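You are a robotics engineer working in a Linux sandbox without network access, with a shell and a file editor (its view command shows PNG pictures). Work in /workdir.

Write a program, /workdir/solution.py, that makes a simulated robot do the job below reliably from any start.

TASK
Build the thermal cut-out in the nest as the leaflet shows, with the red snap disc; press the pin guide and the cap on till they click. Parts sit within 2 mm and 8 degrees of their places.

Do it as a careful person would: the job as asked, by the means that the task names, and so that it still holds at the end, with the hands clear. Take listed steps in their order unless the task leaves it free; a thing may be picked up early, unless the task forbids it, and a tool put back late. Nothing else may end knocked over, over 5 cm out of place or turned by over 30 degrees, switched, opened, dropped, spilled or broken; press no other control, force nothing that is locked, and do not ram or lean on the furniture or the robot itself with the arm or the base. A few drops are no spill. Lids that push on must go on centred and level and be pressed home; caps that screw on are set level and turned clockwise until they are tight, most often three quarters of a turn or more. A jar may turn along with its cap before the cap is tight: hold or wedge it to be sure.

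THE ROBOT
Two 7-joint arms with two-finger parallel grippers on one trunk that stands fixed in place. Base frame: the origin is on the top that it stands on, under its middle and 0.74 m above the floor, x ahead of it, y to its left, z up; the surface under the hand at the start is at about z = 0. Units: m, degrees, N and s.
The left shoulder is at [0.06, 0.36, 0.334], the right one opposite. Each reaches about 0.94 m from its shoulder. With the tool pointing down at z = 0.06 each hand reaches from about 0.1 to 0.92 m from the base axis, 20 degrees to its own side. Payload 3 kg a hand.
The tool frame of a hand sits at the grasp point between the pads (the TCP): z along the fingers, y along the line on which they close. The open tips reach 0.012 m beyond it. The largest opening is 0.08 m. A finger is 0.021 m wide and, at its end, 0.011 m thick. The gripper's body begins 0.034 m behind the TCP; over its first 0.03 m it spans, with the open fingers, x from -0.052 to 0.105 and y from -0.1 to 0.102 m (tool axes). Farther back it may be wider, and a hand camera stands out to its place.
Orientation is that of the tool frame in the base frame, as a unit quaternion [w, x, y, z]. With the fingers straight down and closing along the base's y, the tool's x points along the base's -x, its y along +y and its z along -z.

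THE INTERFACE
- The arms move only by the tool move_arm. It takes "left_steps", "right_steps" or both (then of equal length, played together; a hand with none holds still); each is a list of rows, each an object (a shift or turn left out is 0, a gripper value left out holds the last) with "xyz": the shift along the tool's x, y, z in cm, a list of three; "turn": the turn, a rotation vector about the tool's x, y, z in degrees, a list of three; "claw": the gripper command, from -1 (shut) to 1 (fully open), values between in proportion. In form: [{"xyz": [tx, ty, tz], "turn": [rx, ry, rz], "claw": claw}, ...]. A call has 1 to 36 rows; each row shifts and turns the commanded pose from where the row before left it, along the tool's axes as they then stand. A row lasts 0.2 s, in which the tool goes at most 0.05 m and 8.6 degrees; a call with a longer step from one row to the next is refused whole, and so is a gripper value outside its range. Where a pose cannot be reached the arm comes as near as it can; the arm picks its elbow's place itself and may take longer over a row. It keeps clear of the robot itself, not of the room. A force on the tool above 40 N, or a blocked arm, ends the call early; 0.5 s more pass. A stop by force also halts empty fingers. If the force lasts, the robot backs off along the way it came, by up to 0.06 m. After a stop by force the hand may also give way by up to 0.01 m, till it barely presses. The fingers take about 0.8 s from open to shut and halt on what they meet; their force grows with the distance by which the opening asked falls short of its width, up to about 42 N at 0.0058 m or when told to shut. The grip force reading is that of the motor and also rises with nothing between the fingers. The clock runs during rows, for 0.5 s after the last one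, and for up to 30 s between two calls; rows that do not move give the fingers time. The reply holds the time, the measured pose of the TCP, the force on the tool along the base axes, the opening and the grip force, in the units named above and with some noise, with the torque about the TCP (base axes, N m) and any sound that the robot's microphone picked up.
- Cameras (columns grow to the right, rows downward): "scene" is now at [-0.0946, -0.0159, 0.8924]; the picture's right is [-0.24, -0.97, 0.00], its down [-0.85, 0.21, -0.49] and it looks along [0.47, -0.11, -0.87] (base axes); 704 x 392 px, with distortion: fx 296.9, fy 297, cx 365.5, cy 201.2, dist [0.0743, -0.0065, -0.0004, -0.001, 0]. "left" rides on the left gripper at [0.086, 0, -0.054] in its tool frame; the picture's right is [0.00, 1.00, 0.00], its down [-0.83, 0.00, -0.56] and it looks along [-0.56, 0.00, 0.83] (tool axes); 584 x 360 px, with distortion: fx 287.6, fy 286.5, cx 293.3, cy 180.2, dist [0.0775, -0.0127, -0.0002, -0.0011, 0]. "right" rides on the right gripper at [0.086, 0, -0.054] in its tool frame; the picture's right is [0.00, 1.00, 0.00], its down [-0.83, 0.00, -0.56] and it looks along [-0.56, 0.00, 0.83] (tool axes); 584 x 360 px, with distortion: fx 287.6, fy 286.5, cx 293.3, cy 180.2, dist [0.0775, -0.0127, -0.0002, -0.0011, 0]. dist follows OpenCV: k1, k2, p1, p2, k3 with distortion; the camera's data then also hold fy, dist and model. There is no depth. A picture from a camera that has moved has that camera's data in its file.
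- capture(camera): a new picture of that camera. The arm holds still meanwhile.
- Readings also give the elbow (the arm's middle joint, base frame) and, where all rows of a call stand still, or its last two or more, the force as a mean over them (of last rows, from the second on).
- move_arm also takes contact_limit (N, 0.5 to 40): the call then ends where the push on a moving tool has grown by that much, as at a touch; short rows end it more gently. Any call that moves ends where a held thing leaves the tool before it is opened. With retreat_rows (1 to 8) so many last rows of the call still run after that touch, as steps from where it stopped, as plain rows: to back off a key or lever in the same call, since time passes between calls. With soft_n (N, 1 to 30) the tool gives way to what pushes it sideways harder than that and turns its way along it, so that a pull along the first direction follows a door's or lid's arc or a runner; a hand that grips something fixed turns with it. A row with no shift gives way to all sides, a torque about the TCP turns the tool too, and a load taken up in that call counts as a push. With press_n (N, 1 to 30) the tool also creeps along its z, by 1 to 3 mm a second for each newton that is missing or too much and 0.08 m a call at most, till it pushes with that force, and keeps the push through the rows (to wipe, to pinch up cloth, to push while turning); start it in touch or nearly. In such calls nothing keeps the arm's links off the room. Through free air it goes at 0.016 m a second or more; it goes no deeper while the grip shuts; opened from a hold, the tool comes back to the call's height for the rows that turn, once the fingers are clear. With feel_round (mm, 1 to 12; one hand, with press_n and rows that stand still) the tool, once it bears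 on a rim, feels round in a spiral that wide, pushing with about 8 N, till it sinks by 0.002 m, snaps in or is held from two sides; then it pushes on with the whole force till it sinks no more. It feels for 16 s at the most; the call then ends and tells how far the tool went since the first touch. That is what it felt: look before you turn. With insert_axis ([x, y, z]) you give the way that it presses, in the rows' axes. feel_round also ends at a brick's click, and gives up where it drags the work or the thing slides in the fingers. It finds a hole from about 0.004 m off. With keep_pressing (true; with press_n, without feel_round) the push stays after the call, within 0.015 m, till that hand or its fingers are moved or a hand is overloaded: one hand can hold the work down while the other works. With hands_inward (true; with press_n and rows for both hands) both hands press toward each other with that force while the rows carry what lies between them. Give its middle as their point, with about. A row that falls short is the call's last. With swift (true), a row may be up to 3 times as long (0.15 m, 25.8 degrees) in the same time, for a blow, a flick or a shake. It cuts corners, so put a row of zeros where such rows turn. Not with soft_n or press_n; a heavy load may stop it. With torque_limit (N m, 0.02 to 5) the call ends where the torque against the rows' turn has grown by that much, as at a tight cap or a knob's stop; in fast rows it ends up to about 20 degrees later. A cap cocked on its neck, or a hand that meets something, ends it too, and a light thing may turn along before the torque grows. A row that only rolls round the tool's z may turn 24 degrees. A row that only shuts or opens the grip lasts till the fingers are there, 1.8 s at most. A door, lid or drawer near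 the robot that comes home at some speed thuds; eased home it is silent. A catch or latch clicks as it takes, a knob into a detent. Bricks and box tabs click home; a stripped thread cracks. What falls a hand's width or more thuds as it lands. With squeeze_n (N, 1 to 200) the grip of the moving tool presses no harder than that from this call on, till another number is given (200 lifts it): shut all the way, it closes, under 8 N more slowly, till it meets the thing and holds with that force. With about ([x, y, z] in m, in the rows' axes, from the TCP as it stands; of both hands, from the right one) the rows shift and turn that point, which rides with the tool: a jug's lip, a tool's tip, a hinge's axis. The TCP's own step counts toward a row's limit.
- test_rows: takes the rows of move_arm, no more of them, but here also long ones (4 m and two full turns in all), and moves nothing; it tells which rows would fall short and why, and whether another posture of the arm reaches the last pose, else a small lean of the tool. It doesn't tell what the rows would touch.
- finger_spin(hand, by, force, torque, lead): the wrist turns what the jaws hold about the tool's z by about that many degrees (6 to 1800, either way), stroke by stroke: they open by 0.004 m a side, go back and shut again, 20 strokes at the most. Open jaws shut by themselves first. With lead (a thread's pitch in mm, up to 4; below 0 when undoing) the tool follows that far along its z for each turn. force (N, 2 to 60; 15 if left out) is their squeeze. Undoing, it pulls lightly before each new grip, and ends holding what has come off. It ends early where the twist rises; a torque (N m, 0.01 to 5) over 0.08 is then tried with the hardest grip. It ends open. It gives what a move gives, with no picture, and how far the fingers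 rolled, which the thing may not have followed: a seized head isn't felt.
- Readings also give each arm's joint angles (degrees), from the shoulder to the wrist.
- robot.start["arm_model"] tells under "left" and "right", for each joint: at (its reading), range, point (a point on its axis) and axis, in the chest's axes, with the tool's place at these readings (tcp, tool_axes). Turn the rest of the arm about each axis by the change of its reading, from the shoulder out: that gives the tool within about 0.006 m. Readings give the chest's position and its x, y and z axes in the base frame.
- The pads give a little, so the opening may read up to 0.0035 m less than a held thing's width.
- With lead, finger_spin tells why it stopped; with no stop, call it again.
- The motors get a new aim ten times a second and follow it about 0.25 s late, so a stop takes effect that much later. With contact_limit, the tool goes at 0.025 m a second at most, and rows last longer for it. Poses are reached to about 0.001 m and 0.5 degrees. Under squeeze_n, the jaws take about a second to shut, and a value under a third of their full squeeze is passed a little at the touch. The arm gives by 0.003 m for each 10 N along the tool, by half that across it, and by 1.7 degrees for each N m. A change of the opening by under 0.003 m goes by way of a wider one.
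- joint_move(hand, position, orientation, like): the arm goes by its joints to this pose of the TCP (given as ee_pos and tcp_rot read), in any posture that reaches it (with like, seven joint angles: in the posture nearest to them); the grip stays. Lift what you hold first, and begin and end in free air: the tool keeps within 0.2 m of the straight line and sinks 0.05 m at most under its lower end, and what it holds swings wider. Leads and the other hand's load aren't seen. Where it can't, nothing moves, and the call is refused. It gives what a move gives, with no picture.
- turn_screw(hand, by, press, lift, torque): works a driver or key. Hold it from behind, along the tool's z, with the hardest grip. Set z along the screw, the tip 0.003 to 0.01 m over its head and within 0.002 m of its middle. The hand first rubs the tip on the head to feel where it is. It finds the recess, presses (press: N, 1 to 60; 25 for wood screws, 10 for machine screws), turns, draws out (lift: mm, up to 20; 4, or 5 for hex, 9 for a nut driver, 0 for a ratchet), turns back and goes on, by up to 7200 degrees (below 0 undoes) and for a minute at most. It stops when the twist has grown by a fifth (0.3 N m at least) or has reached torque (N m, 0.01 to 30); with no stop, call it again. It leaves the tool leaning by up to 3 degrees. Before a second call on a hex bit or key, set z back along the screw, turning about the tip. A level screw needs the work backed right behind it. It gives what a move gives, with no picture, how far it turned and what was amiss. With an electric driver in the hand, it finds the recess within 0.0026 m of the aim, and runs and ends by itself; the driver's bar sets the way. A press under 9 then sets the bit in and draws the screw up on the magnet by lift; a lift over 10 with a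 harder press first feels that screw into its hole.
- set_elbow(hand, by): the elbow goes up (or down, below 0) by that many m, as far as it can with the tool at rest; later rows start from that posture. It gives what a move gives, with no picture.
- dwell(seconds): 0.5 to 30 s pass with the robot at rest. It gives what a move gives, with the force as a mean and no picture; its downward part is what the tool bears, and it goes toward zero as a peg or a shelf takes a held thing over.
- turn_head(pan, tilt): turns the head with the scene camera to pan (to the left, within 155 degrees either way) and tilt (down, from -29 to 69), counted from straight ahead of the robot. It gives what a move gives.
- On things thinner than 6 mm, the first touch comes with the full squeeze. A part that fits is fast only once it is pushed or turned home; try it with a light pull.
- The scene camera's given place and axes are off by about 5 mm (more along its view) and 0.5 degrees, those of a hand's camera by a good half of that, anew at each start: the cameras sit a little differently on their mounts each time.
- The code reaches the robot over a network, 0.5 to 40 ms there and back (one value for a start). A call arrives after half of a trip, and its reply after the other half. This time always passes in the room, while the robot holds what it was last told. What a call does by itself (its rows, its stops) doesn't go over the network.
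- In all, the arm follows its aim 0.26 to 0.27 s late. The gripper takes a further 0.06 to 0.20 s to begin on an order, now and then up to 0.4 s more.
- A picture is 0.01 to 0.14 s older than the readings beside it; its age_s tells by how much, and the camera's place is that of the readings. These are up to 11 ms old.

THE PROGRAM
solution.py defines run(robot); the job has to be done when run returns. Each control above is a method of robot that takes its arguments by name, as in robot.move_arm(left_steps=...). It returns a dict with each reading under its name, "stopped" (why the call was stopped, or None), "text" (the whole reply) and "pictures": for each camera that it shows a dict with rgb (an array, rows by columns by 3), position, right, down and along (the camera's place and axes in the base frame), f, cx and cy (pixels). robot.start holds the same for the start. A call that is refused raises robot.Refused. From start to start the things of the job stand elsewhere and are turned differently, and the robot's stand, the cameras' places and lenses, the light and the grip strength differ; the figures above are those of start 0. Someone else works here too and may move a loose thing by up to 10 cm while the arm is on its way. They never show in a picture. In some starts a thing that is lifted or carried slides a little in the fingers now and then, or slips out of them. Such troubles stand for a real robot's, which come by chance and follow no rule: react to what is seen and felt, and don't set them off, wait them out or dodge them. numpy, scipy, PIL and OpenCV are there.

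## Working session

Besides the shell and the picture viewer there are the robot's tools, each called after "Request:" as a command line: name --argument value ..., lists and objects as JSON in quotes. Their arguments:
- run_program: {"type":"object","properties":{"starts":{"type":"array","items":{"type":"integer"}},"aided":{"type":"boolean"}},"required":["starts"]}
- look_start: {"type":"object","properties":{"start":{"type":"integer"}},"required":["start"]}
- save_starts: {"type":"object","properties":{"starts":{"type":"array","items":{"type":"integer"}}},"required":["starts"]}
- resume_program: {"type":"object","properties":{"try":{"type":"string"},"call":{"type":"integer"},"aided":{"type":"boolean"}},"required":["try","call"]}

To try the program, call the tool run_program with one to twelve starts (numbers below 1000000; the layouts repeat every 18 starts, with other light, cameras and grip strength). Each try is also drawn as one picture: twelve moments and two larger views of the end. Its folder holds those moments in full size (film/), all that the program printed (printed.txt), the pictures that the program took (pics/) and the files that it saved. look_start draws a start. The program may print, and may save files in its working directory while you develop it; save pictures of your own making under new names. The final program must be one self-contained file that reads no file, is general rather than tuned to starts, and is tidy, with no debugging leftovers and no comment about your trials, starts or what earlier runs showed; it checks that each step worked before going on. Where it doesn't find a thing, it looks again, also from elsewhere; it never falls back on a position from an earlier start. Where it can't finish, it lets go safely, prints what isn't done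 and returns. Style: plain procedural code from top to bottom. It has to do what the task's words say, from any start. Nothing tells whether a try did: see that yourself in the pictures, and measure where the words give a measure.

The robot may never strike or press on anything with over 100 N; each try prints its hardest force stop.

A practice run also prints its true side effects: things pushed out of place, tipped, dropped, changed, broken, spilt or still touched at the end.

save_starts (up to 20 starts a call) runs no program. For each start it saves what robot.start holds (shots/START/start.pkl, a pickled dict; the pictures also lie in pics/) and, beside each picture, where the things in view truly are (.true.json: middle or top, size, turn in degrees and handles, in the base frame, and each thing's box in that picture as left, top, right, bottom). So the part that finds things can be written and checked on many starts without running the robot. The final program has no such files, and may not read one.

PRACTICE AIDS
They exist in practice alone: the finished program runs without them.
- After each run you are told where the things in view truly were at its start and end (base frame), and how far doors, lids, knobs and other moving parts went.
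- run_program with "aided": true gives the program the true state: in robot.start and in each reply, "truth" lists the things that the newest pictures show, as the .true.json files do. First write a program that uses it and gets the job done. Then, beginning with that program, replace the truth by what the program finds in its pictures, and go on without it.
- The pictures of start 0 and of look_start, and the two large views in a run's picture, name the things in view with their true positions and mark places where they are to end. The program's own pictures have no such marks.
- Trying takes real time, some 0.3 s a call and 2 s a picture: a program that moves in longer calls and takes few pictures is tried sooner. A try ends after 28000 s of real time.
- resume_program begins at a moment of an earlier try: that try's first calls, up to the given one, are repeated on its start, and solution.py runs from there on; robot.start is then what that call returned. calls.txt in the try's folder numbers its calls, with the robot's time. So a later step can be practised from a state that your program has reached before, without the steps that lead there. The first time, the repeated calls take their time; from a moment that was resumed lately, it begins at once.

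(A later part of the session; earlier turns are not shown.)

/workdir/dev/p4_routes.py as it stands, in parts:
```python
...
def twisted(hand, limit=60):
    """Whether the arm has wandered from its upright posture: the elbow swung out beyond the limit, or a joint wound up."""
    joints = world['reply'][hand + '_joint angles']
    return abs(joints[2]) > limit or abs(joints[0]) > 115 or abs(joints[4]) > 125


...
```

```bash
cd /workdir && cat dev/p5_task.py | head -330
```

```text
# ---------------------------------------------------------------- planning a grip

ORDER = ['body', 'terminal', 'terminal', 'bridge', 'guide', 'disc', 'cap']
FLAT_SIDED = ('body', 'terminal', 'guide')
SNAPS_ON = ('guide', 'cap')
SPARE_OPENING = 8

# For each part: the fingertips' place on it, and the turns and widths at which it can be gripped.
GRIPS = {
    'body': ((0, 0, 8), [(0, 40), (180, 40), (90, 46), (270, 46)]),
    'terminal': ((13.5, 0, 2), [(0, 12), (180, 12)]),
    'bridge': ((0, 0, 7), [(turn, 8) for turn in range(0, 360, 15)]),
    'guide': ((0, 0, 3.5), [(0, 40), (180, 40), (90, 46), (270, 46)]),
    'disc': ((0, 0, 5), [(turn, 30) for turn in range(0, 360, 15)]),
    'cap': ((0, 0, 3), [(turn, 41) for turn in range(0, 360, 15)]),
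}

# Leans of the hand for getting at a part that is hemmed in, and how far off its middle the fingertips go.
SIDE_GRIPS = [(0, 0), (0, 12), (20, 0), (20, 4), (35, 0), (35, 6), (45, 0), (45, 7), (-12, 0), (-22, -4), (-22, 0),
              (-22, 5), (-26, 7), (-30, -5), (-30, 0), (-30, 3), (-30, 5), (-33, 1.5), (-33, 3), (-33, 4.5)]

# For each part: the part that carries it, its seat on that one, and three heights over the seat: where it meets
# its guides, where it may be let go, and where the hand aims. The cap is kept off its catch till it is pressed.
SEATS = {
    'body': ('nest', (0, 0, 16), 5, 1.5, -2), 'terminal': ('body', (21.5, 0, 6), 12, 3.0, -2),
    'bridge': ('body', (0, 0, 12), 6, 0.8, -2), 'guide': ('body', (0, 0, 18), 5, 3.0, -2),
    'disc': ('guide', (0, 0, 8), 4.5, 1.5, -2), 'cap': ('guide', (0, 0, 8), 8.5, 5.2, 2.6),
}


def lies_flat(pose):
    """Whether a part in this pose stands upright on the table."""
    return pose[2, 2] > np.cos(np.radians(9)) and pose[2, 3] < 3


def is_awkward(thing):
    """Whether a loose part has fallen or has twice escaped the fingers."""
    return not lies_flat(thing['pose']) or thing.get('failures', 0) > 1


def carrier_of(kind):
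    return next(thing for thing in world['built'] if thing['kind'] == SEATS[kind][0])


def free_seats(kind):
    """The poses, on the part that carries it, which a part may take."""
    seats = [frame(yaw=turn) @ frame(SEATS[kind][1]) for turn in range(0, 360, 180 if PERIOD[kind] else 30)]
    taken = [thing['pose'] for thing in world['built'] if thing['kind'] == kind]
    return [seat for seat in seats if all(apart(carrier_of(kind)['pose'] @ seat, pose) > 10 for pose in taken)]


def strain(hand, tool):
    """A cost that grows as a pose nears the limits of the arm's reach or of its wrist, or one that has failed."""
    outward = tool[:2, 3] - ARM_FEET[hand]
    radius, roll = np.linalg.norm(outward), abs(wrist_yaw(hand, tool) - easy_yaw(hand, tool[:2, 3]))
    # The fingers can lean far towards their own shoulder, but only a little the other way.
    bend = 90 * (np.linalg.norm(tool[:2, 2]) + 1.5 * tool[:2, 2] @ outward / radius) - (radius - 150) / 10
    failures = sum(other == hand and np.abs(difference(pose, tool)).max() < 10 for other, pose in world['failed'])
    return (max(375 - radius, 0) / 20 + max(radius - 600, 0) / 60 + roll / 150 + max(roll - 140, 0) / 5
            + max(bend, 0) / 12 + failures)


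def room_to_grip(tool, width, points):
    return min(clearance(tool, finger_boxes(width + extra), points) for extra in (0, SPARE_OPENING))


def grip_options(thing, pose):
    """Ways to take a loose part from this pose straight to a seat, the best first."""
    kind, points, options = thing['kind'], obstacles(thing), []
    tips, turns = GRIPS[kind]
    for turn, width in turns:
        grip = pointing_down(np.add(tips, (0, 0, TIP)), turn)
        room = room_to_grip(pose @ grip, width, points)
        for seat in free_seats(kind) if room > 1.5 else []:
            placed = carrier_of(kind)['pose'] @ seat @ grip
            for hand in world['sighted'] if clearance(placed, finger_boxes(width + 5), points) > 0.4 else []:
                crosswise = turn % 180 > 0 and PERIOD[kind] > 0
                cost = 12 / room + strain(hand, pose @ grip) + strain(hand, placed) + crosswise
                options.append({'hand': hand, 'grip': grip, 'down': grip, 'width': width, 'seat': seat, 'cost': cost})
    return sorted(options, key=lambda option: option['cost'])


def standing_grip(kind, grip):
    """The tool's pose, over a place on the table, in which it stands a part up that it holds with this grip, and
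    the tilt that the part keeps because the hand can lean no further. One that is upside down is first set on its
    side, or else moved as it is. None if none of this can be done."""
    axis = np.cross(grip[:3, 2], (0, 0, -1))
    for tilt in (0, 10, 20, 30) + (90, 100, 180) * bool(grip[2, 2] > 0.5):
        back = motion([0, 0, 0, *(tilt * axis / (np.linalg.norm(axis) + 1e-9))])
        low = min(apply(back, EDGES[kind][:, :3])[:, 2].min(), lowest_point(finger_boxes(20), back @ grip) - 0.5)
        tool = shifted(back @ grip, (0, 0, -low))
        if lowest_point(HAND_BOXES, tool) > 4:
            return tool, tilt
    return None


def grasp_across(kind, cloud, level, lean, offset):
    """Tool pose and width for a grip on a part's cloud of points, with the fingertips at the height of a level frame
    and closing along its y axis. None if the pads would not reach down to the widest part of what is between them,
    or not well over the middle of a round part, which would be squeezed out."""
    tips = level @ pointing_down((-offset, 0, 10 * abs(np.sin(np.radians(lean)))), 0, lean)
    x, y, beyond = apply(invert(tips), cloud).T
    between, gripped = (np.abs(x) < 11) & (beyond < 1), (np.abs(x) < 9) & (beyond < (-2 if PERIOD[kind] else -3))
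    if not gripped.any() or np.ptp(y[gripped]) < (0.8 * np.ptp(y[between]) if PERIOD[kind] else np.ptp(y) - 0.1):
        return None
    across = y[apply(invert(level), cloud)[:, 2] > -1]
    return tips @ frame((0, (across.min() + across.max()) / 2, -TIP)), np.ptp(across)


def side_grips(thing, turns):
    """Ways to get hold of a loose part just to move it, with these turns and leaning if need be; the best first."""
    kind, pose, points, options = thing['kind'], thing['pose'], obstacles(thing), []
    cloud = apply(pose, EDGES[kind][:, :3])
    middle, bottom = (cloud.min(0) + cloud.max(0))[:2] / 2, cloud[:, 2].min()
    for turn, (lean, offset) in itertools.product(turns, SIDE_GRIPS):
        for lift in np.arange(1.5, 30, 3) if offset < 10 or kind in FLAT_SIDED else []:
            grasp = grasp_across(kind, cloud, frame((*middle, bottom + lift), heading_of(pose) + turn), lean, offset)
            standing = grasp and standing_grip(kind, invert(pose) @ grasp[0])
            room = room_to_grip(*grasp, points) if standing and grasp[1] < 70 else 0
            if room > 1.5:
                (tool, width), (down, tilt) = grasp, standing
                askew = 2 * (turn % 90 > 0 and kind in FLAT_SIDED) + 6 * abs(pose[:3, 2] @ tool[:3, 1])
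                unsteady = tilt / 5 + apply(down @ invert(tool), cloud)[:, 2].max() / 4
                cost = 12 / room + abs(lean) / 15 + abs(offset) / 5 + askew + width / 40 + lift / 6 + unsteady
                options += [{'hand': hand, 'grip': invert(pose) @ tool, 'down': down, 'width': width,
                             'cost': cost + strain(hand, tool) + 100 * (hand not in world['sighted'])}
                            for hand in HANDS]
            if room > 4:
                break
    return sorted(options, key=lambda option: option['cost'])


def free_places(thing):
    """Poses on the open table from which a part can be taken to its seat, each with the cost of that."""
    points, nest = obstacles(thing)[:, :2], world['built'][0]['pose']
    spots = [np.array([x, nest[1, 3] + y]) for x in range(160, 381, 20) for y in range(-220, 221, 20)]
    spots.sort(key=lambda spot: np.linalg.norm(spot - thing['pose'][:2, 3]) / 30 + max(abs(spot[1]) - 150, 0) / 4
               + max(240 - spot[0], 0) / 8 - min(np.linalg.norm(points - spot, axis=1).min(), 60))
    chosen = []
    for spot in spots[:60]:
        if len(chosen) < 4 and all(np.linalg.norm(spot - other) > 70 for other in chosen):
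            chosen.append(spot)
    period, places = PERIOD[thing['kind']] or 45, []
    for spot, turn in itertools.product(chosen, range(0, period, 45)):
        place = frame((*spot, 0), heading_of(thing['pose']) + turn)
        for option in grip_options(thing, place)[:1]:
            places += [(place @ frame(yaw=further), option['cost']) for further in range(0, 360, period)]
    return places


def places_for(hand, grip, places, points):
    """Those of the free places where a hand with this grip has room to put the part, the best first."""
    ranked = sorted(places, key=lambda entry: entry[1] + strain(hand, entry[0] @ grip))
    return [place for place, _ in ranked if clearance(place @ grip, finger_boxes(60), points) > 6]


def reachable(thing, options, count):
    """Of each hand's best options those that its arm can get to, with the route there."""
    for hand in dict.fromkeys(option['hand'] for option in options):
        come_near(hand, thing['pose'][:2, 3])
        for option in [option for option in options if option['hand'] == hand][:count]:
            there = find_route(hand, thing['pose'] @ option['grip'], thing)
            if there:
                yield option, there


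def plan_grip(thing):
    """The best way to take a loose part to a seat that an arm can really follow; None if there is none."""
    for option, there in reachable(thing, grip_options(thing, thing['pose']), 16):
        placed = carrier_of(thing['kind'])['pose'] @ option['seat'] @ option['grip']
        if find_route(option['hand'], placed, thing, there):
            note('plan', thing['kind'], option['hand'], pp(there[-1]), 'cost', option['cost'])
            return option
    return None


def plan_move_aside(thing):
    """A way to take a part from where it is hemmed in to the open table; None if there is none."""
    places = free_places(thing)
    for turns in (range(0, 360, 15), [turn for turn in range(0, 360, 5) if turn % 15]):
        for option, there in reachable(thing, side_grips(thing, turns), 30):
            for place in places_for(option['hand'], option['down'], places, obstacles(thing))[:4]:
                if find_route(option['hand'], place @ option['down'], thing, there):
                    note('plan aside', thing['kind'], option['hand'], pp(there[-1]), 'to', pp(place), 'cost', option['cost'])
                    return dict(option, place=place)
    return None


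# ---------------------------------------------------------------- picking a part up

def blockers(things):
    return [(SHAPES[thing['kind']], thing['pose']) for thing in things]


def without(things, thing):
    return [other for other in things if other is not thing]


def nearest_turn(kind, pose, former):
    """Of the poses in which a part looks the same, the one turned most like the former."""
    turn = wrap(yaw_of(pose) - yaw_of(former))
    return pose @ frame(yaw=(wrap(turn, PERIOD[kind]) if PERIOD[kind] else 0) - turn)


def mislay(hand, thing):
    """Forgets how a part lies and notes where to search for it."""
    world['loose'] = without(world['loose'], thing)
    world['mislaid'][thing['kind']] = hand, [thing['pose'][:2, 3]]


def update_loose(view, thing):
    """Renews the places of a part and its neighbours from a picture; tells whether the part was seen."""
    missing = []
    for other in world['loose']:
        shown = in_picture(view, project(view, other['pose'][:3, 3]), 30)
        if other is thing or shown and lies_flat(other['pose']) and apart(other['pose'], thing['pose']) < 120:
            pose, score = locate(view, other['kind'], other['pose'], 6, 180 if other['kind'] == 'terminal' else 14)
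            note('   seen', other['kind'], pp(pose), 'moved', apart(pose, other['pose']), 'score', score, credibility(view, other['kind'], pose, score))
            if credibility(view, other['kind'], pose, score) > 0.4:
                other['pose'] = pose
            else:
                missing.append(other)
    for other in list(missing):
        kind = other['kind']
        sightings = [{'kind': kind, 'pose': pose, 'credit': score}
                     for _, pose, score in find_parts(view, [kind], world['leaflet'], other['pose'], 130)]
        sightings = [sighting for sighting in sightings if sighting['credit'] > 0.4
                     and not any(overlap(sighting, known) for known in without(world['loose'], other))]
        for sighting in choose_things(sightings, [kind]):
            note('   found again', kind, pp(sighting['pose']), sighting['credit'])
            other['pose'] = nearest_turn(kind, sighting['pose'], other['pose'])
            missing = without(missing, other)
    return all(other is not thing for other in missing)


def look_for(hand, thing, yaw):
    """Looks at a loose part from above, and from higher up if it is not there; tells whether it was seen."""
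    for z, lean in ((130, 0), (290, 20)):
        spots = (apply(frame(thing['pose'][:3, 3], yaw), (-back, 0, z)) for back in (0, 50, 100))
        if any(travel(hand, pointing_down(spot, yaw, lean * share)) for spot, share in zip(spots, (1, 0.5, 0))):
            if update_loose(look(hand), thing):
                return True
    world['mistaken'].append((thing['kind'], thing['pose']))
    mislay(hand, thing)
    return False


def pose_in_hand(kind, tool, pose):
    """Where a part that stood at this pose sits in the tool's frame once the pads have centred and squared it."""
    held = invert(tool) @ pose
    if kind in FLAT_SIDED:
        held[:3, :3] = frame(yaw=-wrap(np.degrees(np.arctan2(held[1, 0], held[0, 0])), 90))[:3, :3] @ held[:3, :3]
    held[1, 3] = 0
    return held


def can_check(hand, pose):
    """Whether one picture from this hand tells the place of a part that lies thus."""
    return hand in world['sighted'] and lies_flat(pose)


def hover(thing, option):
    """Brings the open fingers just over a loose part, whose place is checked on the way where that can be done.
    Gives their height over the grip, or None if the grip has to be planned anew."""
    hand, kind, grip, planned = option['hand'], thing['kind'], option['grip'], thing['pose']
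    set_fingers(hand, option['width'] + SPARE_OPENING)
    if can_check(hand, planned) and not look_for(hand, thing, yaw_of(planned @ grip)):
        return None
    change, tool = difference(planned, thing['pose']), thing['pose'] @ grip
    if np.linalg.norm(change[:2]) > 6 or abs(change[5]) > 8:
        return None
    height = apply(planned, EDGES[kind][:, :3])[:, 2].max() + 7 - lowest_point(finger_boxes(0), tool)
    if not (travel(hand, shifted(tool, (0, 0, height + 20)), thing)
            and move(hand, [shifted(tool, (0, 0, height))], 5.0, contact_limit=4)):
        return None
    if can_check(hand, planned):
        pose, score = locate(look(hand, blockers(world['built'])), kind, thing['pose'], 3, 5)
        note('hover', kind, pp(pose), difference(thing['pose'], pose), score)
        if score < 0.35:
            return None
        thing['pose'] = pose
    settle(hand, shifted(thing['pose'] @ grip, (0, 0, height)), 0.6)
    return height


def pick_up(thing, option):
    """Grips a loose part; tells whether the hand holds it."""
    height = hover(thing, option)
    if height is None:
        return False
    hand, kind, pose = option['hand'], thing['kind'], thing['pose']
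    if move(hand, [shifted(world['aim'][hand], (0, 0, 3 - height))], 3.0, contact_limit=3):
        world['aim'][hand] = tool_pose(hand)
        if move(hand, [pose @ option['grip']], 1.5, contact_limit=3):
            settle(hand, pose @ option['grip'], 0.45)
    if tool_pose(hand)[2, 3] < (pose @ option['grip'])[2, 3] + 1.5:
        set_fingers(hand, 0)
        note('gripped', kind, 'opening', opening(hand), difference(pose @ option['grip'], tool_pose(hand)))
        if -4 < opening(hand) - option['width'] < 2 or 'place' in option and opening(hand) > 3:
            world['loose'] = without(world['loose'], thing)
            world['holding'] = dict(option, kind=kind, origin=pose, awkward=is_awkward(thing),
                                    held=pose_in_hand(kind, tool_pose(hand), pose))
            if not lies_flat(pose):
                raise_by(hand, 45, 10.0)
            return True
        set_fingers(hand, option['width'] + SPARE_OPENING)
    note('not gripped', kind, difference(pose @ option['grip'], tool_pose(hand)))
    raise_by(hand, height + 10)
    if not can_check(hand, pose):
        mislay(hand, thing)
    return False


# ---------------------------------------------------------------- putting a part down

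def still_held():
    """Whether anything is left between the fingers of the hand that carries a part.
    If it is gone, spots along its way are noted for the search."""
    holding = world['holding']
    if holding and opening(holding['hand']) < 3:
        note('LOST', holding['kind'], pp(holding['origin']), pp(tool_pose(holding['hand'])))
        print(f'The {holding["kind"]} has slipped from the fingers.')
        start, end = holding['origin'][:2, 3], tool_pose(holding['hand'])[:2, 3]
        count = int(np.linalg.norm(end - start) / 120) + 1
        world['mislaid'][holding['kind']] = holding['hand'], np.linspace(start, end, 2 * count + 1)[1::2]
        world['holding'] = None
    return world['holding'] is not None
```

```bash
cd /workdir && cat dev/p5_task.py | tail -n +331
```

```text
def release():
    holding, world['holding'] = world['holding'], None
    set_fingers(holding['hand'], holding['width'] + 6)
    raise_by(holding['hand'], 30, 10.0)


def set_down(place):
    """Puts the held part on the table at this place; tells whether the hand is empty then.
    An awkward part may come to rest any way up, so it has to be looked at from all sides afterwards."""
    kind, hand, grip, awkward = (world['holding'][key] for key in ('kind', 'hand', 'down', 'awkward'))
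    if travel(hand, shifted(place @ grip, (0, 0, 14))) and still_held():
        move(hand, [shifted(place @ grip, (0, 0, -3))], 1.0, contact_limit=2.5)
        note('set down', kind, difference(place @ grip, tool_pose(hand)))
        release()
        if awkward:
            mislay(hand, {'kind': kind, 'pose': place})
        else:
            world['loose'].insert(0, {'kind': kind, 'pose': place})
    return not still_held()


def let_go():
    """Lowers a part that is still held onto whatever lies below it and opens the fingers."""
    if still_held():
        hand, kind = world['holding']['hand'], world['holding']['kind']
        move(hand, [at_height(world['aim'][hand], TIP)], 4.0, contact_limit=3)
        release()
        mislay(hand, {'kind': kind, 'pose': tool_pose(hand)})


def put_back():
    """Sets the held part down where it came from, or else on the open table, or at worst right where it is."""
    hand, kind, origin, grip = (world['holding'][key] for key in ('hand', 'kind', 'origin', 'down'))
    if lies_flat(origin) and set_down(origin):
        return
    places = places_for(hand, grip, free_places({'kind': kind, 'pose': origin}), obstacles())
    if not any(set_down(place) for place in places[:12]):
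        let_go()
        park(hand)


# ---------------------------------------------------------------- putting a part in

def check_grip():
    """A picture of the held part if it still sits well in the fingers, else None.
    A small slide, and a turn of the bridge about its pin, are allowed for from then on."""
    holding = world['holding']
    kind, view = holding['kind'], look(holding['hand'], blockers(world['built']))
    pose = view['tool'] @ holding['held']
    if kind == 'bridge':
        pose = pose @ frame(yaw=yaw_of(invert(pose) @ locate(view, kind, pose, 1, 18)[0]))
        note('   turned', difference(view['tool'] @ holding['held'], pose)[5])
    sags = np.arange(-2, 12.1, 0.5)
    scores = [edge_score(view, kind, shifted(pose, (0, 0, -sag))) for sag in sags]
    note('held', kind, 'opening', opening(holding['hand']), 'sag', sags[np.argmax(scores)], max(scores))
    note_truth(kind, pose)
    sag = max(sags[np.argmax(scores)], 0)
    holding['held'] = invert(view['tool']) @ shifted(pose, (0, 0, -sag if sag < 2 else 0))
    return view if still_held() and sag < 2 and max(scores) > 0.28 else None


def lower_into(seat):
    """Lowers the held part onto its seat; tells whether it got there.
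    Where the part lands on a rim, it is lifted and tried at the next likeliest spot."""
    holding = world['holding']
    hand, (depth, enough, aim) = holding['hand'], SEATS[holding['kind']][2:]
    line = np.linspace(-2.4, 2.4, 25)
    offsets = np.stack(np.meshgrid(line, line, indexing='ij'), -1)
    chance = (1 + np.square(offsets / (0.75, 0.65)).sum(-1)) ** -3.0
    for attempt in range(7):
        nominal = seat @ invert(holding['held'])
        offset = offsets.reshape(-1, 2)[cv2.GaussianBlur(chance, (0, 0), 2).argmax()]
        settle(hand, shifted(nominal @ frame((*offset, 0)), (0, 0, depth + 2.5)))
        height = depth + 2.5
        for limit in (3, 4, 5, 5):
            move(hand, [at_height(world['aim'][hand], nominal[2, 3] + aim)], 1.0, contact_limit=limit)
            miss = difference(nominal, tool_pose(hand))
            sunk, height = height + miss[2], -miss[2]
            note('lowered', offset, miss, world['reply'][hand + '_wrist_force'])
            if not still_held():
                return False
            if height < max(aim, 0) + 0.6 or sunk < 0.3 or height > depth - 0.5:
                break
        on_rim = holding['kind'] == 'cap' and height > 4 and np.linalg.norm(miss[:2]) > 1.4
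        if height < enough + 0.12 * attempt and not on_rim or world['clicked']:
            return True
        chance *= 1 - 0.9 * np.exp(-(np.square(offsets - miss[:2]).sum(-1) / 0.6 ** 2) ** 2)
        move(hand, [at_height(world['aim'][hand], nominal[2, 3] + max(depth, height) + 3)], 4.0)
        if check_grip() is None:
            break
    return False


def press_home(hand, kind, seat):
    """Presses on a part with both fingertips till it clicks; tells whether it lies at the height of its seat.
    Each press is one unbroken stroke, so that the part goes past its catch and all the way down."""
    home = pointing_down(apply(seat, (0, 0, height_of(kind) + TIP)), easy_yaw(hand, seat[:2, 3]))
    set_fingers(hand, 22)
    if not travel(hand, shifted(home, (0, 0, 24))):
        return False
    settle(hand, shifted(home, (0, 0, 22)), 1.0)
    if not move(hand, [shifted(home, (0, 0, 8))], 3.0, contact_limit=3):
        return False
    for force in (15, 18, 22):
        settle(hand, shifted(home, (0, 0, 7)), 0.6)
        ask('move_arm', **{hand + '_steps': [{}] * 12}, press_n=force)
        world['aim'][hand] = tool_pose(hand)
        height = tool_pose(hand)[2, 3] - home[2, 3]
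        note('pressed', kind, hand, force, difference(home, tool_pose(hand)), world['reply'][hand + '_wrist_force'], world['clicked'])
        raise_by(hand, 20, 10.0)
        world['aim'][hand] = tool_pose(hand)
        if world['clicked'] or height > 2.5:
            break
    if world['clicked'] != (height < 2.5):
        fault = 'has clicked but stands too high' if world['clicked'] else 'does not click'
        raise RuntimeError(f'the {kind} {fault}')
    return height < 2.5


def secure(hand, kind, seat):
    """Presses a part that lies in its seat home, if it is one that clicks on, and looks whether it sits right.
    Tells whether it does; from then on it counts as built in."""
    pressed = False
    if kind in SNAPS_ON:
        # The arm with the longer reach gives more, so its push overshoots less; a hard one springs the guide off.
        hand = max(HANDS, key=lambda hand: np.linalg.norm(seat[:2, 3] - ARM_FEET[hand]))
        make_room_for(hand)
        pressed = press_home(hand, kind, seat)
    set_fingers(hand, 80)
    for _ in range(3 if pressed or kind not in SNAPS_ON else 0):
        pose, score = locate(look(hand, blockers(world['built'])), kind, seat, 2, 6)
        miss = difference(seat, pose)
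        note('placed', kind, pp(pose), miss, score)
        seen = np.linalg.norm(miss[:2]) < 2.2 and abs(miss[5]) < 8 and score > 0.35
        if seen or pressed:
            world['built'].append({'kind': kind, 'pose': pose if seen else seat})
            return True
        raise_by(hand, 30)
    mislay(hand, {'kind': kind, 'pose': seat})
    return False


def refasten_guide():
    """Takes a guide that has sprung off its catch by its ends and pushes it down till it clicks again."""
    print('The guide has sprung off its catch.')
    guide = carrier_of('cap')['pose']
    grips = [(hand, guide @ pointing_down((0, 0, 4 + TIP), turn)) for hand in HANDS for turn in (90, 270)]
    for hand, grip in sorted(grips, key=lambda entry: strain(*entry)):
        world['clicked'] = world['popped'] = False
        make_room_for(hand)
        set_fingers(hand, 46 + SPARE_OPENING)
        if travel(hand, shifted(grip, (0, 0, 25))):
            settle(hand, shifted(grip, (0, 0, 14)), 0.6)
            if move(hand, [grip], 3.0, contact_limit=3):
                set_fingers(hand, 0)
                move(hand, [shifted(grip, (0, 0, -5))], 1.0, contact_limit=4)
                ask('dwell', seconds=1.0)
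                set_fingers(hand, 46 + SPARE_OPENING)
            raise_by(hand, 30, 10.0)
        note('REFASTENED', hand, world['clicked'], world['popped'])
        if world['clicked'] and not world['popped']:
            return
    raise RuntimeError('the guide has sprung off and does not click on again')


def put_in():
    """Takes the held part to its seat and leaves it there; tells whether that could be done with this grip."""
    holding = world['holding']
    hand, kind, carrier = holding['hand'], holding['kind'], carrier_of(holding['kind'])
    above = shifted(carrier['pose'] @ holding['seat'] @ invert(holding['held']), (0, 0, SEATS[kind][2] + 5))
    if not (travel(hand, shifted(above, (0, 0, 9))) and still_held()
            and move(hand, [above], 3.0, contact_limit=3) and still_held()):
        return False
    view = check_grip()
    if view is None:
        return False
    view['blockers'] = blockers(without(world['built'], carrier)) + [(SHAPES[kind], view['tool'] @ holding['held'])]
    seat = refine(view, carrier['kind'], carrier['pose'], (0.5, 0.5, 0, 0, 0, 0.5))[0] @ holding['seat']
    note('carrier', difference(carrier['pose'] @ holding['seat'], seat))
    if not lower_into(seat):
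        return False
    if kind == 'terminal':
        # Drawn outward, the terminals leave the bridge room between their necks.
        move(hand, [shifted(world['aim'][hand], 1.2 * seat[:3, 0])], 0.6, contact_limit=2)
        note('drawn', difference(seat @ invert(holding['held']), tool_pose(hand)), world['reply'][hand + '_wrist_force'])
        seat = seat @ frame((0.6, 0, 0))
    release()
    return secure(hand, kind, seat)


# ---------------------------------------------------------------- the job

def still_to_do():
    return ORDER[max(len(world['built']) - 1, 0):]


def search_mislaid(kind):
    """Looks from all sides at the spots where a part may have come to lie, and adds it to the loose ones.
    Tells whether it turned out to sit in its seat."""
    hand, spots = world['mislaid'][kind]
    hand, things = hand if hand in world['sighted'] else world['sighted'][0], world['built'] + world['loose']
    for spot in spots:
        views = look_round(hand, spot, CHANCE.uniform((-15, -25, 130), (15, 25, 160), (4, 3)))
        for view in views:
            view['blockers'] = blockers(things)
        pose, score = find_fallen(views, kind, spot, things) if len(views) > 1 else (None, 0)
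        note('RECOVER', kind, spot, len(views), pose is not None and pp(pose), pose is not None and pose[2, :3], score)
        if score < 0.33:
            continue
        for seat in free_seats(kind):
            miss = np.abs(difference(carrier_of(kind)['pose'] @ seat, pose))
            if (miss < (1.5, 1.5, 2.5 if kind in SNAPS_ON else 1.2, 3, 3, 8 if PERIOD[kind] else 16)).all():
                seat = carrier_of(kind)['pose'] @ seat
                above = pointing_down(apply(seat, (0, 0, 50)), yaw_of(world['aim'][hand]))
                return travel(hand, above) and secure(hand, kind, seat)
        level = frame((*pose[:2, 3], 0), yaw_of(pose))
        world['loose'].insert(0, {'kind': kind, 'pose': level if lies_flat(pose) else pose})
        world['clutter'] = world['clutter'][np.linalg.norm(world['clutter'] - pose[:2, 3], axis=1) > 50]
        break
    return False


def plan_next(kind):
    """A loose part of this kind and a way to grip it; None if there is none.
    An awkward part, or one that is hemmed in, is first moved to the open table."""
    for hand in HANDS:
        if twisted(hand):
            park(hand)
    things = [thing for thing in world['loose'] if thing['kind'] == kind]
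    flat = [thing for thing in things if lies_flat(thing['pose'])]
    awkward = [thing for thing in things if is_awkward(thing)]
    easy = [thing for thing in things if not is_awkward(thing)]
    for planner, candidates in ((plan_move_aside, awkward), (plan_grip, flat), (plan_move_aside, easy)):
        for thing in candidates:
            option = planner(thing)
            if option:
                return thing, option
    note('no plan', kind, len(things))
    return None


def try_to_fit(thing, option):
    """Takes a loose part to its seat, or to the place where it is to wait; tells whether it is built in."""
    hand = option['hand']
    if not pick_up(thing, option):
        thing['failures'] = thing.get('failures', 0) + 1
        world['failed'].append((hand, thing['pose'] @ option['grip']))
    elif 'place' in option:
        set_down(option['place'])
    elif put_in():
        return True
    else:
        world['failed'].append((hand, carrier_of(thing['kind'])['pose'] @ option['seat'] @ option['grip']))
    if still_held():
        put_back()
    return False


def fit_part(kind):
    """Gets one part from the table into its seat. The table is surveyed anew where there is none to take."""
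    world['clicked'], surveys = False, 0
    for _ in range(20):
        missing = still_to_do().count(kind) > sum(thing['kind'] == kind for thing in world['loose'])
        if missing and kind in world['mislaid'] and search_mislaid(kind):
            return
        plan = plan_next(kind)
        if plan and try_to_fit(*plan):
            return
        if not plan:
            if surveys == 3:
                raise RuntimeError(f'no {kind} was found within reach')
            world['loose'], surveys = survey(still_to_do() + ['spare disc']), surveys + 1
    raise RuntimeError(f'the {kind} could not be fitted')


def run(robot):
    world.update(robot=robot, reply=robot.start, table={}, loose=[], built=[], mistaken=[], mislaid={}, failed=[],
                 holding=None, popped=False, leaflet=None, clutter=np.zeros((0, 2)))
    world['aim'] = {hand: tool_pose(hand) for hand in HANDS}
    world['mount'] = {hand: invert(tool_pose(hand)) @ camera_pose(robot.start['pictures'][hand]) for hand in HANDS}
    world['sighted'] = [hand for hand in HANDS if robot.start['pictures'][hand]['rgb'].max() > 50]
    try:
        for hand in HANDS:
            move(hand, [at_height(world['aim'][hand], max(330, world['aim'][hand][2, 3]))])
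        world['built'] = survey(['nest'])
        if not world['built']:
            raise RuntimeError('the nest was not found')
        world['sighted'] = [hand for hand in world['sighted'] if calibrate(hand, world['built'][0])]
        if not world['sighted']:
            raise RuntimeError('neither hand camera shows the nest clearly')
        for kind in ORDER:
            fit_part(kind)
            if kind in SNAPS_ON and world['popped']:
                refasten_guide()
        print('The cut-out is built.')
    except (RuntimeError, robot.Refused) as trouble:
        note('UNFINISHED', trouble)
        let_go()
        print(f'Not done: {trouble}. Still to be fitted: {", ".join(still_to_do())}.')
    for hand in HANDS:
        park(hand)
    note('end')
```

```bash
cd /workdir && cat dev/p3_robot.py; cat dev/bo.sh dev/b.sh; cat dev/over_dev.py
```

```text
# ---------------------------------------------------------------- moving the arms

HANDS = ('left', 'right')
SIDE = {'left': 1, 'right': -1}
DOWN = np.diag([-1.0, 1.0, -1.0, 1.0])
TIP = 12.1

# What is known during a run: the robot, its last reply, the hands' aims and cameras, and the things on the table.
world = {}


def ask(control, **arguments):
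    reply = getattr(world['robot'], control)(**arguments)
    if 'left_ee_pos' in reply:
        world['reply'] = reply
    if any(sound in str(reply.get('heard')) for sound in ('snap', 'click')):
        world['clicked'] = True
    if 'pop' in str(reply.get('heard')):
        world['popped'] = True
    note_reply(control, arguments, reply)
    return reply


def tool_pose(hand):
    w, x, y, z = world['reply'][hand + '_tcp_rot']
    pose = frame(1000 * np.array(world['reply'][hand + '_ee_pos']))
    pose[:3, :3] = Rotation.from_quat([x, y, z, w]).as_matrix()
    return pose


def opening(hand):
    return 1000 * world['reply'][hand + '_opening']


def pointing_down(position, yaw=0.0, lean=0.0):
    """A tool pose with the fingers down; a lean about the line on which they close lifts the camera's side."""
    return frame(position, yaw) @ motion([0, 0, 0, 0, lean, 0]) @ DOWN


def easy_yaw(hand, spot):
    """The tool's yaw over a spot on the table when the wrist is in the middle of its range."""
    x, y = spot - ARM_FEET[hand]
    return np.degrees(np.arctan2(y, x)) - 45 * SIDE[hand]


def wrist_yaw(hand, pose):
    """The tool's yaw, counted in the turn that the wrist can make at this place."""
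    middle = easy_yaw(hand, pose[:2, 3])
    return middle + wrap(yaw_of(pose) - middle)


def path(hand, stations, step=45.0, turn=8.0):
    """Poses along straight lines through the stations, the first one included."""
    poses = stations[:1]
    for start, end in zip(stations, stations[1:]):
        shift, spin = end[:3, 3] - start[:3, 3], wrist_yaw(hand, end) - wrist_yaw(hand, start)
        rest = difference(start, frame(yaw=-spin) @ end)[3:]
        count = int(np.ceil(max(np.linalg.norm(shift) / step, (abs(spin) + np.linalg.norm(rest)) / turn) - 1e-6))
        for share in np.arange(1, count + 1) / count:
            pose = frame(yaw=share * spin) @ start @ motion([0, 0, 0, *(share * rest)])
            pose[:3, 3] = start[:3, 3] + share * shift
            poses.append(pose)
    return poses


def rows_along(poses):
    steps = [difference(start, end) for start, end in zip(poses, poses[1:])]
    return [{'xyz': (step[:3] / 10).tolist(), 'turn': step[3:].tolist()} for step in steps]


def rehearse(hand, stations):
    """What the robot says of a way through these stations from where the hand is; nothing moves."""
    rows = rows_along(path(hand, [world['aim'][hand]] + stations, 400.0, 40.0))
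    try:
        text = ask('test_rows', **{hand + '_steps': rows or [{}]})['text']
    except world['robot'].Refused:
        return 'too long, it would fall short'
    note_test(hand, text, stations[-1])
    return text


def move(hand, stations, step=45.0, **options):
    """Moves a hand through the stations; tells whether it got there without a stop."""
    poses = path(hand, [world['aim'][hand]] + stations, step)
    for first in range(0, len(poses) - 1, 36):
        part = poses[first:first + 37]
        reply = ask('move_arm', **{hand + '_steps': rows_along(part)}, **options)
        miss = difference(tool_pose(hand), part[-1])
        if reply['stopped'] or np.linalg.norm(miss[:3]) > 12 or np.linalg.norm(miss[3:]) > 4:
            world['aim'][hand] = tool_pose(hand)
            return False
        world['aim'][hand] = part[-1]
    return True


def settle(hand, target, tolerance=0.35):
    """Brings the tool's measured pose onto a target close by. A hop frees the joints, which stick in tiny moves."""
    move(hand, [target], 10.0)
    for attempt in range(6):
        miss = difference(tool_pose(hand), target)
        if (np.abs(miss) <= tolerance * np.array([1, 1, 2, 1.5, 1.5, 1.5])).all():
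            break
        world['aim'][hand] = target @ invert(motion((0.6 if attempt else 1.0) * miss))
        move(hand, [shifted(target, (0, 0, 3)), target], 10.0)
    note('   settled', attempt, difference(tool_pose(hand), target))


def raise_by(hand, height, step=20.0):
    return move(hand, [shifted(world['aim'][hand], (0, 0, height))], step)


def set_fingers(hand, width, squeeze=200):
    ask('move_arm', **{hand + '_steps': [{'claw': float(np.clip(width / 40 - 1, -1, 1))}, {}, {}]}, squeeze_n=squeeze)


def finger_boxes(width):
    """The tapering fingers at this opening, as the low and high corners of boxes in the tool's frame."""
    boxes = [[(-10.5, width / 2, TIP - back), (10.5, width / 2 + 12.5 + 0.46 * back, TIP - front)]
             for front, back in itertools.pairwise((0, 4, 9, 14, 20, 30, 46))]
    return np.sort(np.vstack([boxes, np.multiply(boxes, (1, -1, 1))]), axis=1)


def look(hand, blockers=()):
    """A picture from a hand at rest."""
    ask('dwell', seconds=0.5)
    view = make_view(ask('capture', camera=hand)['pictures'][hand], tool_pose(hand) @ world['mount'][hand])
    view.update(hand=hand, tool=tool_pose(hand), fingers=finger_boxes(opening(hand)), blockers=list(blockers),
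                table=world['table'].get(hand))
    note_view(view)
    return view
#!/bin/bash
cd /workdir/dev; ./b.sh; cat over_dev.py >> ../solution.py; python3 -m py_compile ../solution.py
#!/bin/bash
/workdir/dev/build.sh p0_head.py p1_vision.py p2_find.py p2b_fallen.py p3_robot.py p4_routes.py p5_task.py


_fit_part, _find_fallen = fit_part, find_fallen
OVER = ('body', 'guide', 'cap')


def true_tilt(kind):
    return [t['tilt'] for t in DEV.get('truth', []) if NAMES.get(t['name']) == kind]


def find_fallen(views, kind, spot, things):
    pose, score = _find_fallen(views, kind, spot, things)
    note('   RECOVER truth', [(t['centre'], t['yaw'], t['tilt']) for t in DEV.get('truth', []) if NAMES.get(t['name']) == kind])
    return pose, score


def fit_part(kind):
    if kind in OVER:
        if not any(t['kind'] == kind for t in world['loose']):
            world['loose'] = survey(still_to_do() + ['spare disc'])
        flip, edges = motion([0, 0, height_of(kind), 180, 0, 0]), EDGES[kind]
        hand = 'left'
        for stage in range(5):
            thing = next((t for t in world['loose'] if t['kind'] == kind), None)
            if thing:
                mislay(hand, thing)
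            search_mislaid(kind)
            thing = next((t for t in world['loose'] if t['kind'] == kind), None)
            tilt = true_tilt(kind)
            note('STAGE', kind, stage, tilt)
            if thing is None:
                continue
            if tilt and tilt[0] > 150:
                mislay(hand, thing)
                break
            thing['pose'] = thing['pose'] @ flip
            EDGES[kind] = np.c_[apply(invert(flip), edges[:, :3]), edges[:, 3:]]
            option = plan_move_aside(thing)
            if option:
                hand = option['hand']
                try_to_fit(thing, option)
            EDGES[kind] = edges
        note('TURNED OVER', kind)
    return _fit_part(kind)
```

```bash
cd /workdir && python3 - <<'E'
p='dev/p4_routes.py'
s=open(p).read()
s=s.replace('"""Whether the arm has wandered from its upright posture: the elbow swung out beyond the limit, or a joint wound up."""','"""Whether the arm has left its upright posture: the elbow swung out beyond the limit, or a joint wound up."""')
open(p,'w').write(s)
E
dev/bo.sh && echo ok
```

```text
ok
```

Request:
run_program --starts '[15,13,9,2]' --aided true

```text
start 15: the program ran to its end; ended at 2172 s after 1538 calls; force stops 0; side effects: none; picture: runs/053_start15/film.png
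truly, at the start (base frame, m): ceramic body middle [0.282, 0.283, 0.012], turned -37.0 degrees; terminal block middle [0.279, -0.012, 0.007], turned 152.0 degrees; terminal block middle [0.217, -0.05, 0.007], turned -36.0 degrees; red snap disc middle [0.195, 0.099, 0.004], turned -111.0 degrees; pin guide middle [0.479, 0.082, 0.006], turned -179.0 degrees; sensing cap middle [0.415, -0.172, 0.006], turned -42.0 degrees; thumb nut middle [0.44, 0.51, 0.008], turned 90.0 degrees; thumb nut middle [0.38, 0.51, 0.008], turned 90.0 degrees; brass spacer middle [0.44, 0.58, 0.006], turned -90.0 degrees; leaflet middle [0.626, 0.049, 0.133], turned -92.0 degrees; cartridge heater middle [0.308, 0.508, 0.03], turned -90.0 degrees; dial thermometer middle [0.308, 0.57, 0.041], turned -90.0 degrees; brass spacer middle [0.38, 0.58, 0.006], turned -90.0 degrees; ceramic stand-off middle [0.44, 0.645, 0.01], turned -90.0 degrees; ceramic stand-off middle [0.38, 0.645, 0.01], turned -90.0 degrees; cartridge heater middle [0.308, 0.632, 0.03], turned -90.0 degrees
truly, at the end (base frame, m): ceramic body middle [0.3, 0.111, 0.028], turned 90.0 degrees; terminal block middle [0.3, 0.089, 0.029], turned -90.0 degrees; pin guide middle [0.3, 0.111, 0.04], turned -90.0 degrees; sensing cap middle [0.3, 0.111, 0.048], turned 28.0 degrees; dial thermometer middle [0.308, 0.57, 0.041], turned -90.0 degrees; cartridge heater middle [0.308, 0.508, 0.03], turned -90.0 degrees; thumb nut middle [0.38, 0.51, 0.008], turned 90.0 degrees; thumb nut middle [0.44, 0.51, 0.008], turned 90.0 degrees; brass spacer middle [0.38, 0.58, 0.006], turned -90.0 degrees; cartridge heater middle [0.308, 0.632, 0.03], turned -90.0 degrees; sample switch middle [0.252, 0.592, 0.022], turned -90.0 degrees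; brass spacer middle [0.44, 0.58, 0.006], turned -90.0 degrees; sample switch middle [0.252, 0.636, 0.022], turned -90.0 degrees; ceramic stand-off middle [0.38, 0.645, 0.01], turned -90.0 degrees; ceramic stand-off middle [0.44, 0.645, 0.01], turned -90.0 degrees
The guide has slipped from the fingers.
The guide has slipped from the fingers.
The guide has slipped from the fingers.
The cut-out is built.

start 13: the program ran to its end; ended at 1872 s after 1184 calls; force stops 0; side effects: none; picture: runs/053_start13/film.png
truly, at the start (base frame, m): ceramic body middle [0.116, 0.17, 0.012], turned 133.0 degrees; terminal block middle [0.378, -0.085, 0.007], turned -126.0 degrees; terminal block middle [0.341, -0.313, 0.007], turned -88.0 degrees; contact bridge middle [0.431, -0.15, 0.007], turned 54.0 degrees; red snap disc middle [0.175, -0.123, 0.004], turned 86.0 degrees; pin guide middle [0.435, 0.077, 0.006], turned 75.0 degrees; sensing cap middle [0.419, -0.004, 0.006], turned -96.0 degrees; leaflet middle [0.625, 0.055, 0.133], turned -88.0 degrees; blue snap disc middle [0.42, -0.08, 0.004], turned 90.0 degrees; thumb nut middle [0.44, 0.36, 0.008], turned 90.0 degrees; thumb nut middle [0.38, 0.36, 0.008], turned 90.0 degrees; brass spacer middle [0.44, 0.43, 0.006], turned -90.0 degrees; cartridge heater middle [0.308, 0.358, 0.03], turned -90.0 degrees; brass spacer middle [0.38, 0.43, 0.006], turned -90.0 degrees; dial thermometer middle [0.308, 0.42, 0.041], turned -90.0 degrees; sample switch middle [0.252, 0.354, 0.022], turned -90.0 degrees
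truly, at the end (base frame, m): ceramic body middle [0.3, -0.04, 0.028], turned -90.0 degrees; terminal block middle [0.301, -0.018, 0.029], turned 90.0 degrees; pin guide middle [0.3, -0.04, 0.04], turned 90.0 degrees; sensing cap middle [0.3, -0.04, 0.048], turned 46.0 degrees; dial thermometer middle [0.308, 0.42, 0.041], turned -90.0 degrees; cartridge heater middle [0.308, 0.358, 0.03], turned -90.0 degrees; cartridge heater middle [0.308, 0.482, 0.03], turned -90.0 degrees; brass spacer middle [0.38, 0.43, 0.006], turned -90.0 degrees; thumb nut middle [0.38, 0.36, 0.008], turned 90.0 degrees; ceramic stand-off middle [0.38, 0.495, 0.01], turned -90.0 degrees; sample switch middle [0.252, 0.354, 0.022], turned -90.0 degrees; brass spacer middle [0.44, 0.43, 0.006], turned -90.0 degrees; thumb nut middle [0.44, 0.36, 0.008], turned 90.0 degrees; ceramic stand-off middle [0.44, 0.495, 0.01], turned -90.0 degrees; finger guard middle [0.44, 0.67, 0.036], turned -90.0 degrees
The cut-out is built.

start 9: the program ran to its end; ended at 1756 s after 1155 calls; force stops 0; side effects: none; picture: runs/053_start9/film.png
truly, at the start (base frame, m): ceramic body middle [0.347, 0.204, 0.012], turned 96.0 degrees; terminal block middle [0.319, 0.088, 0.007], turned -97.0 degrees; terminal block middle [0.245, 0.008, 0.007], turned -139.0 degrees; contact bridge middle [0.372, -0.002, 0.007], turned 12.0 degrees; red snap disc middle [0.206, -0.087, 0.004], turned -11.0 degrees; pin guide middle [0.472, 0.009, 0.006], turned 147.0 degrees; sensing cap middle [0.281, -0.184, 0.006], turned 60.0 degrees; leaflet middle [0.622, -0.062, 0.133], turned -91.0 degrees; thumb nut middle [0.44, 0.36, 0.008], turned 90.0 degrees; thumb nut middle [0.38, 0.36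, 0.008], turned 90.0 degrees; brass spacer middle [0.44, 0.43, 0.006], turned -90.0 degrees; blue snap disc middle [0.42, -0.08, 0.004], turned 90.0 degrees; brass spacer middle [0.38, 0.43, 0.006], turned -90.0 degrees; cartridge heater middle [0.308, 0.358, 0.03], turned -90.0 degrees; ceramic stand-off middle [0.44, 0.495, 0.01], turned -90.0 degrees; dial thermometer middle [0.308, 0.42, 0.041], turned -90.0 degrees
truly, at the end (base frame, m): ceramic body middle [0.3, -0.041, 0.028], turned -90.0 degrees; terminal block middle [0.3, -0.019, 0.029], turned 89.0 degrees; pin guide middle [0.3, -0.041, 0.04], turned 89.0 degrees; sensing cap middle [0.3, -0.041, 0.048], turned -173.0 degrees; dial thermometer middle [0.308, 0.42, 0.041], turned -90.0 degrees; cartridge heater middle [0.308, 0.358, 0.03], turned -90.0 degrees; cartridge heater middle [0.308, 0.482, 0.03], turned -90.0 degrees; brass spacer middle [0.38, 0.43, 0.006], turned -90.0 degrees; thumb nut middle [0.38, 0.36, 0.008], turned 90.0 degrees; sample switch middle [0.252, 0.398, 0.022], turned -90.0 degrees; sample switch middle [0.252, 0.442, 0.022], turned -90.0 degrees; ceramic stand-off middle [0.38, 0.495, 0.01], turned -90.0 degrees; sample switch middle [0.252, 0.354, 0.022], turned -90.0 degrees; sample switch middle [0.252, 0.486, 0.022], turned -90.0 degrees; brass spacer middle [0.44, 0.43, 0.006], turned -90.0 degrees; thumb nut middle [0.44, 0.36, 0.008], turned 90.0 degrees
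The cut-out is built.

start 2: the program ran to its end; ended at 2119 s after 1257 calls; force stops 0; side effects: none; picture: runs/053_start2/film.png
truly, at the start (base frame, m): ceramic body middle [0.164, 0.045, 0.012], turned 0.0 degrees; terminal block middle [0.348, -0.129, 0.007], turned 21.0 degrees; terminal block middle [0.419, -0.055, 0.007], turned -55.0 degrees; contact bridge middle [0.455, -0.112, 0.007], turned -20.0 degrees; red snap disc middle [0.346, 0.174, 0.004], turned 21.0 degrees; pin guide middle [0.178, 0.127, 0.006], turned -85.0 degrees; sensing cap middle [0.415, -0.167, 0.006], turned -8.0 degrees; leaflet middle [0.62, 0.094, 0.133], turned -91.0 degrees; thumb nut middle [0.44, 0.46, 0.008], turned 90.0 degrees; blue snap disc middle [0.42, 0.02, 0.004], turned 90.0 degrees; thumb nut middle [0.38, 0.46, 0.008], turned 90.0 degrees; brass spacer middle [0.44, 0.53, 0.006], turned -90.0 degrees
truly, at the end (base frame, m): ceramic body middle [0.3, 0.061, 0.028], turned 90.0 degrees; terminal block middle [0.3, 0.039, 0.029], turned -90.0 degrees; pin guide middle [0.3, 0.061, 0.04], turned 90.0 degrees; sensing cap middle [0.3, 0.061, 0.048], turned -119.0 degrees; dial thermometer middle [0.308, 0.52, 0.041], turned -90.0 degrees; cartridge heater middle [0.308, 0.458, 0.03], turned -90.0 degrees; thumb nut middle [0.38, 0.46, 0.008], turned 90.0 degrees; thumb nut middle [0.44, 0.46, 0.008], turned 90.0 degrees; cartridge heater middle [0.308, 0.582, 0.03], turned -90.0 degrees; brass spacer middle [0.38, 0.53, 0.006], turned -90.0 degrees; brass spacer middle [0.44, 0.53, 0.006], turned -90.0 degrees; ceramic stand-off middle [0.38, 0.595, 0.01], turned -90.0 degrees; sample switch middle [0.252, 0.586, 0.022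], turned -90.0 degrees; ceramic stand-off middle [0.44, 0.595, 0.01], turned -90.0 degrees
The body has slipped from the fingers.
The guide has slipped from the fingers.
The guide has slipped from the fingers.
The guide has slipped from the fingers.
The guide has sprung off its catch.
The cut-out is built.
```

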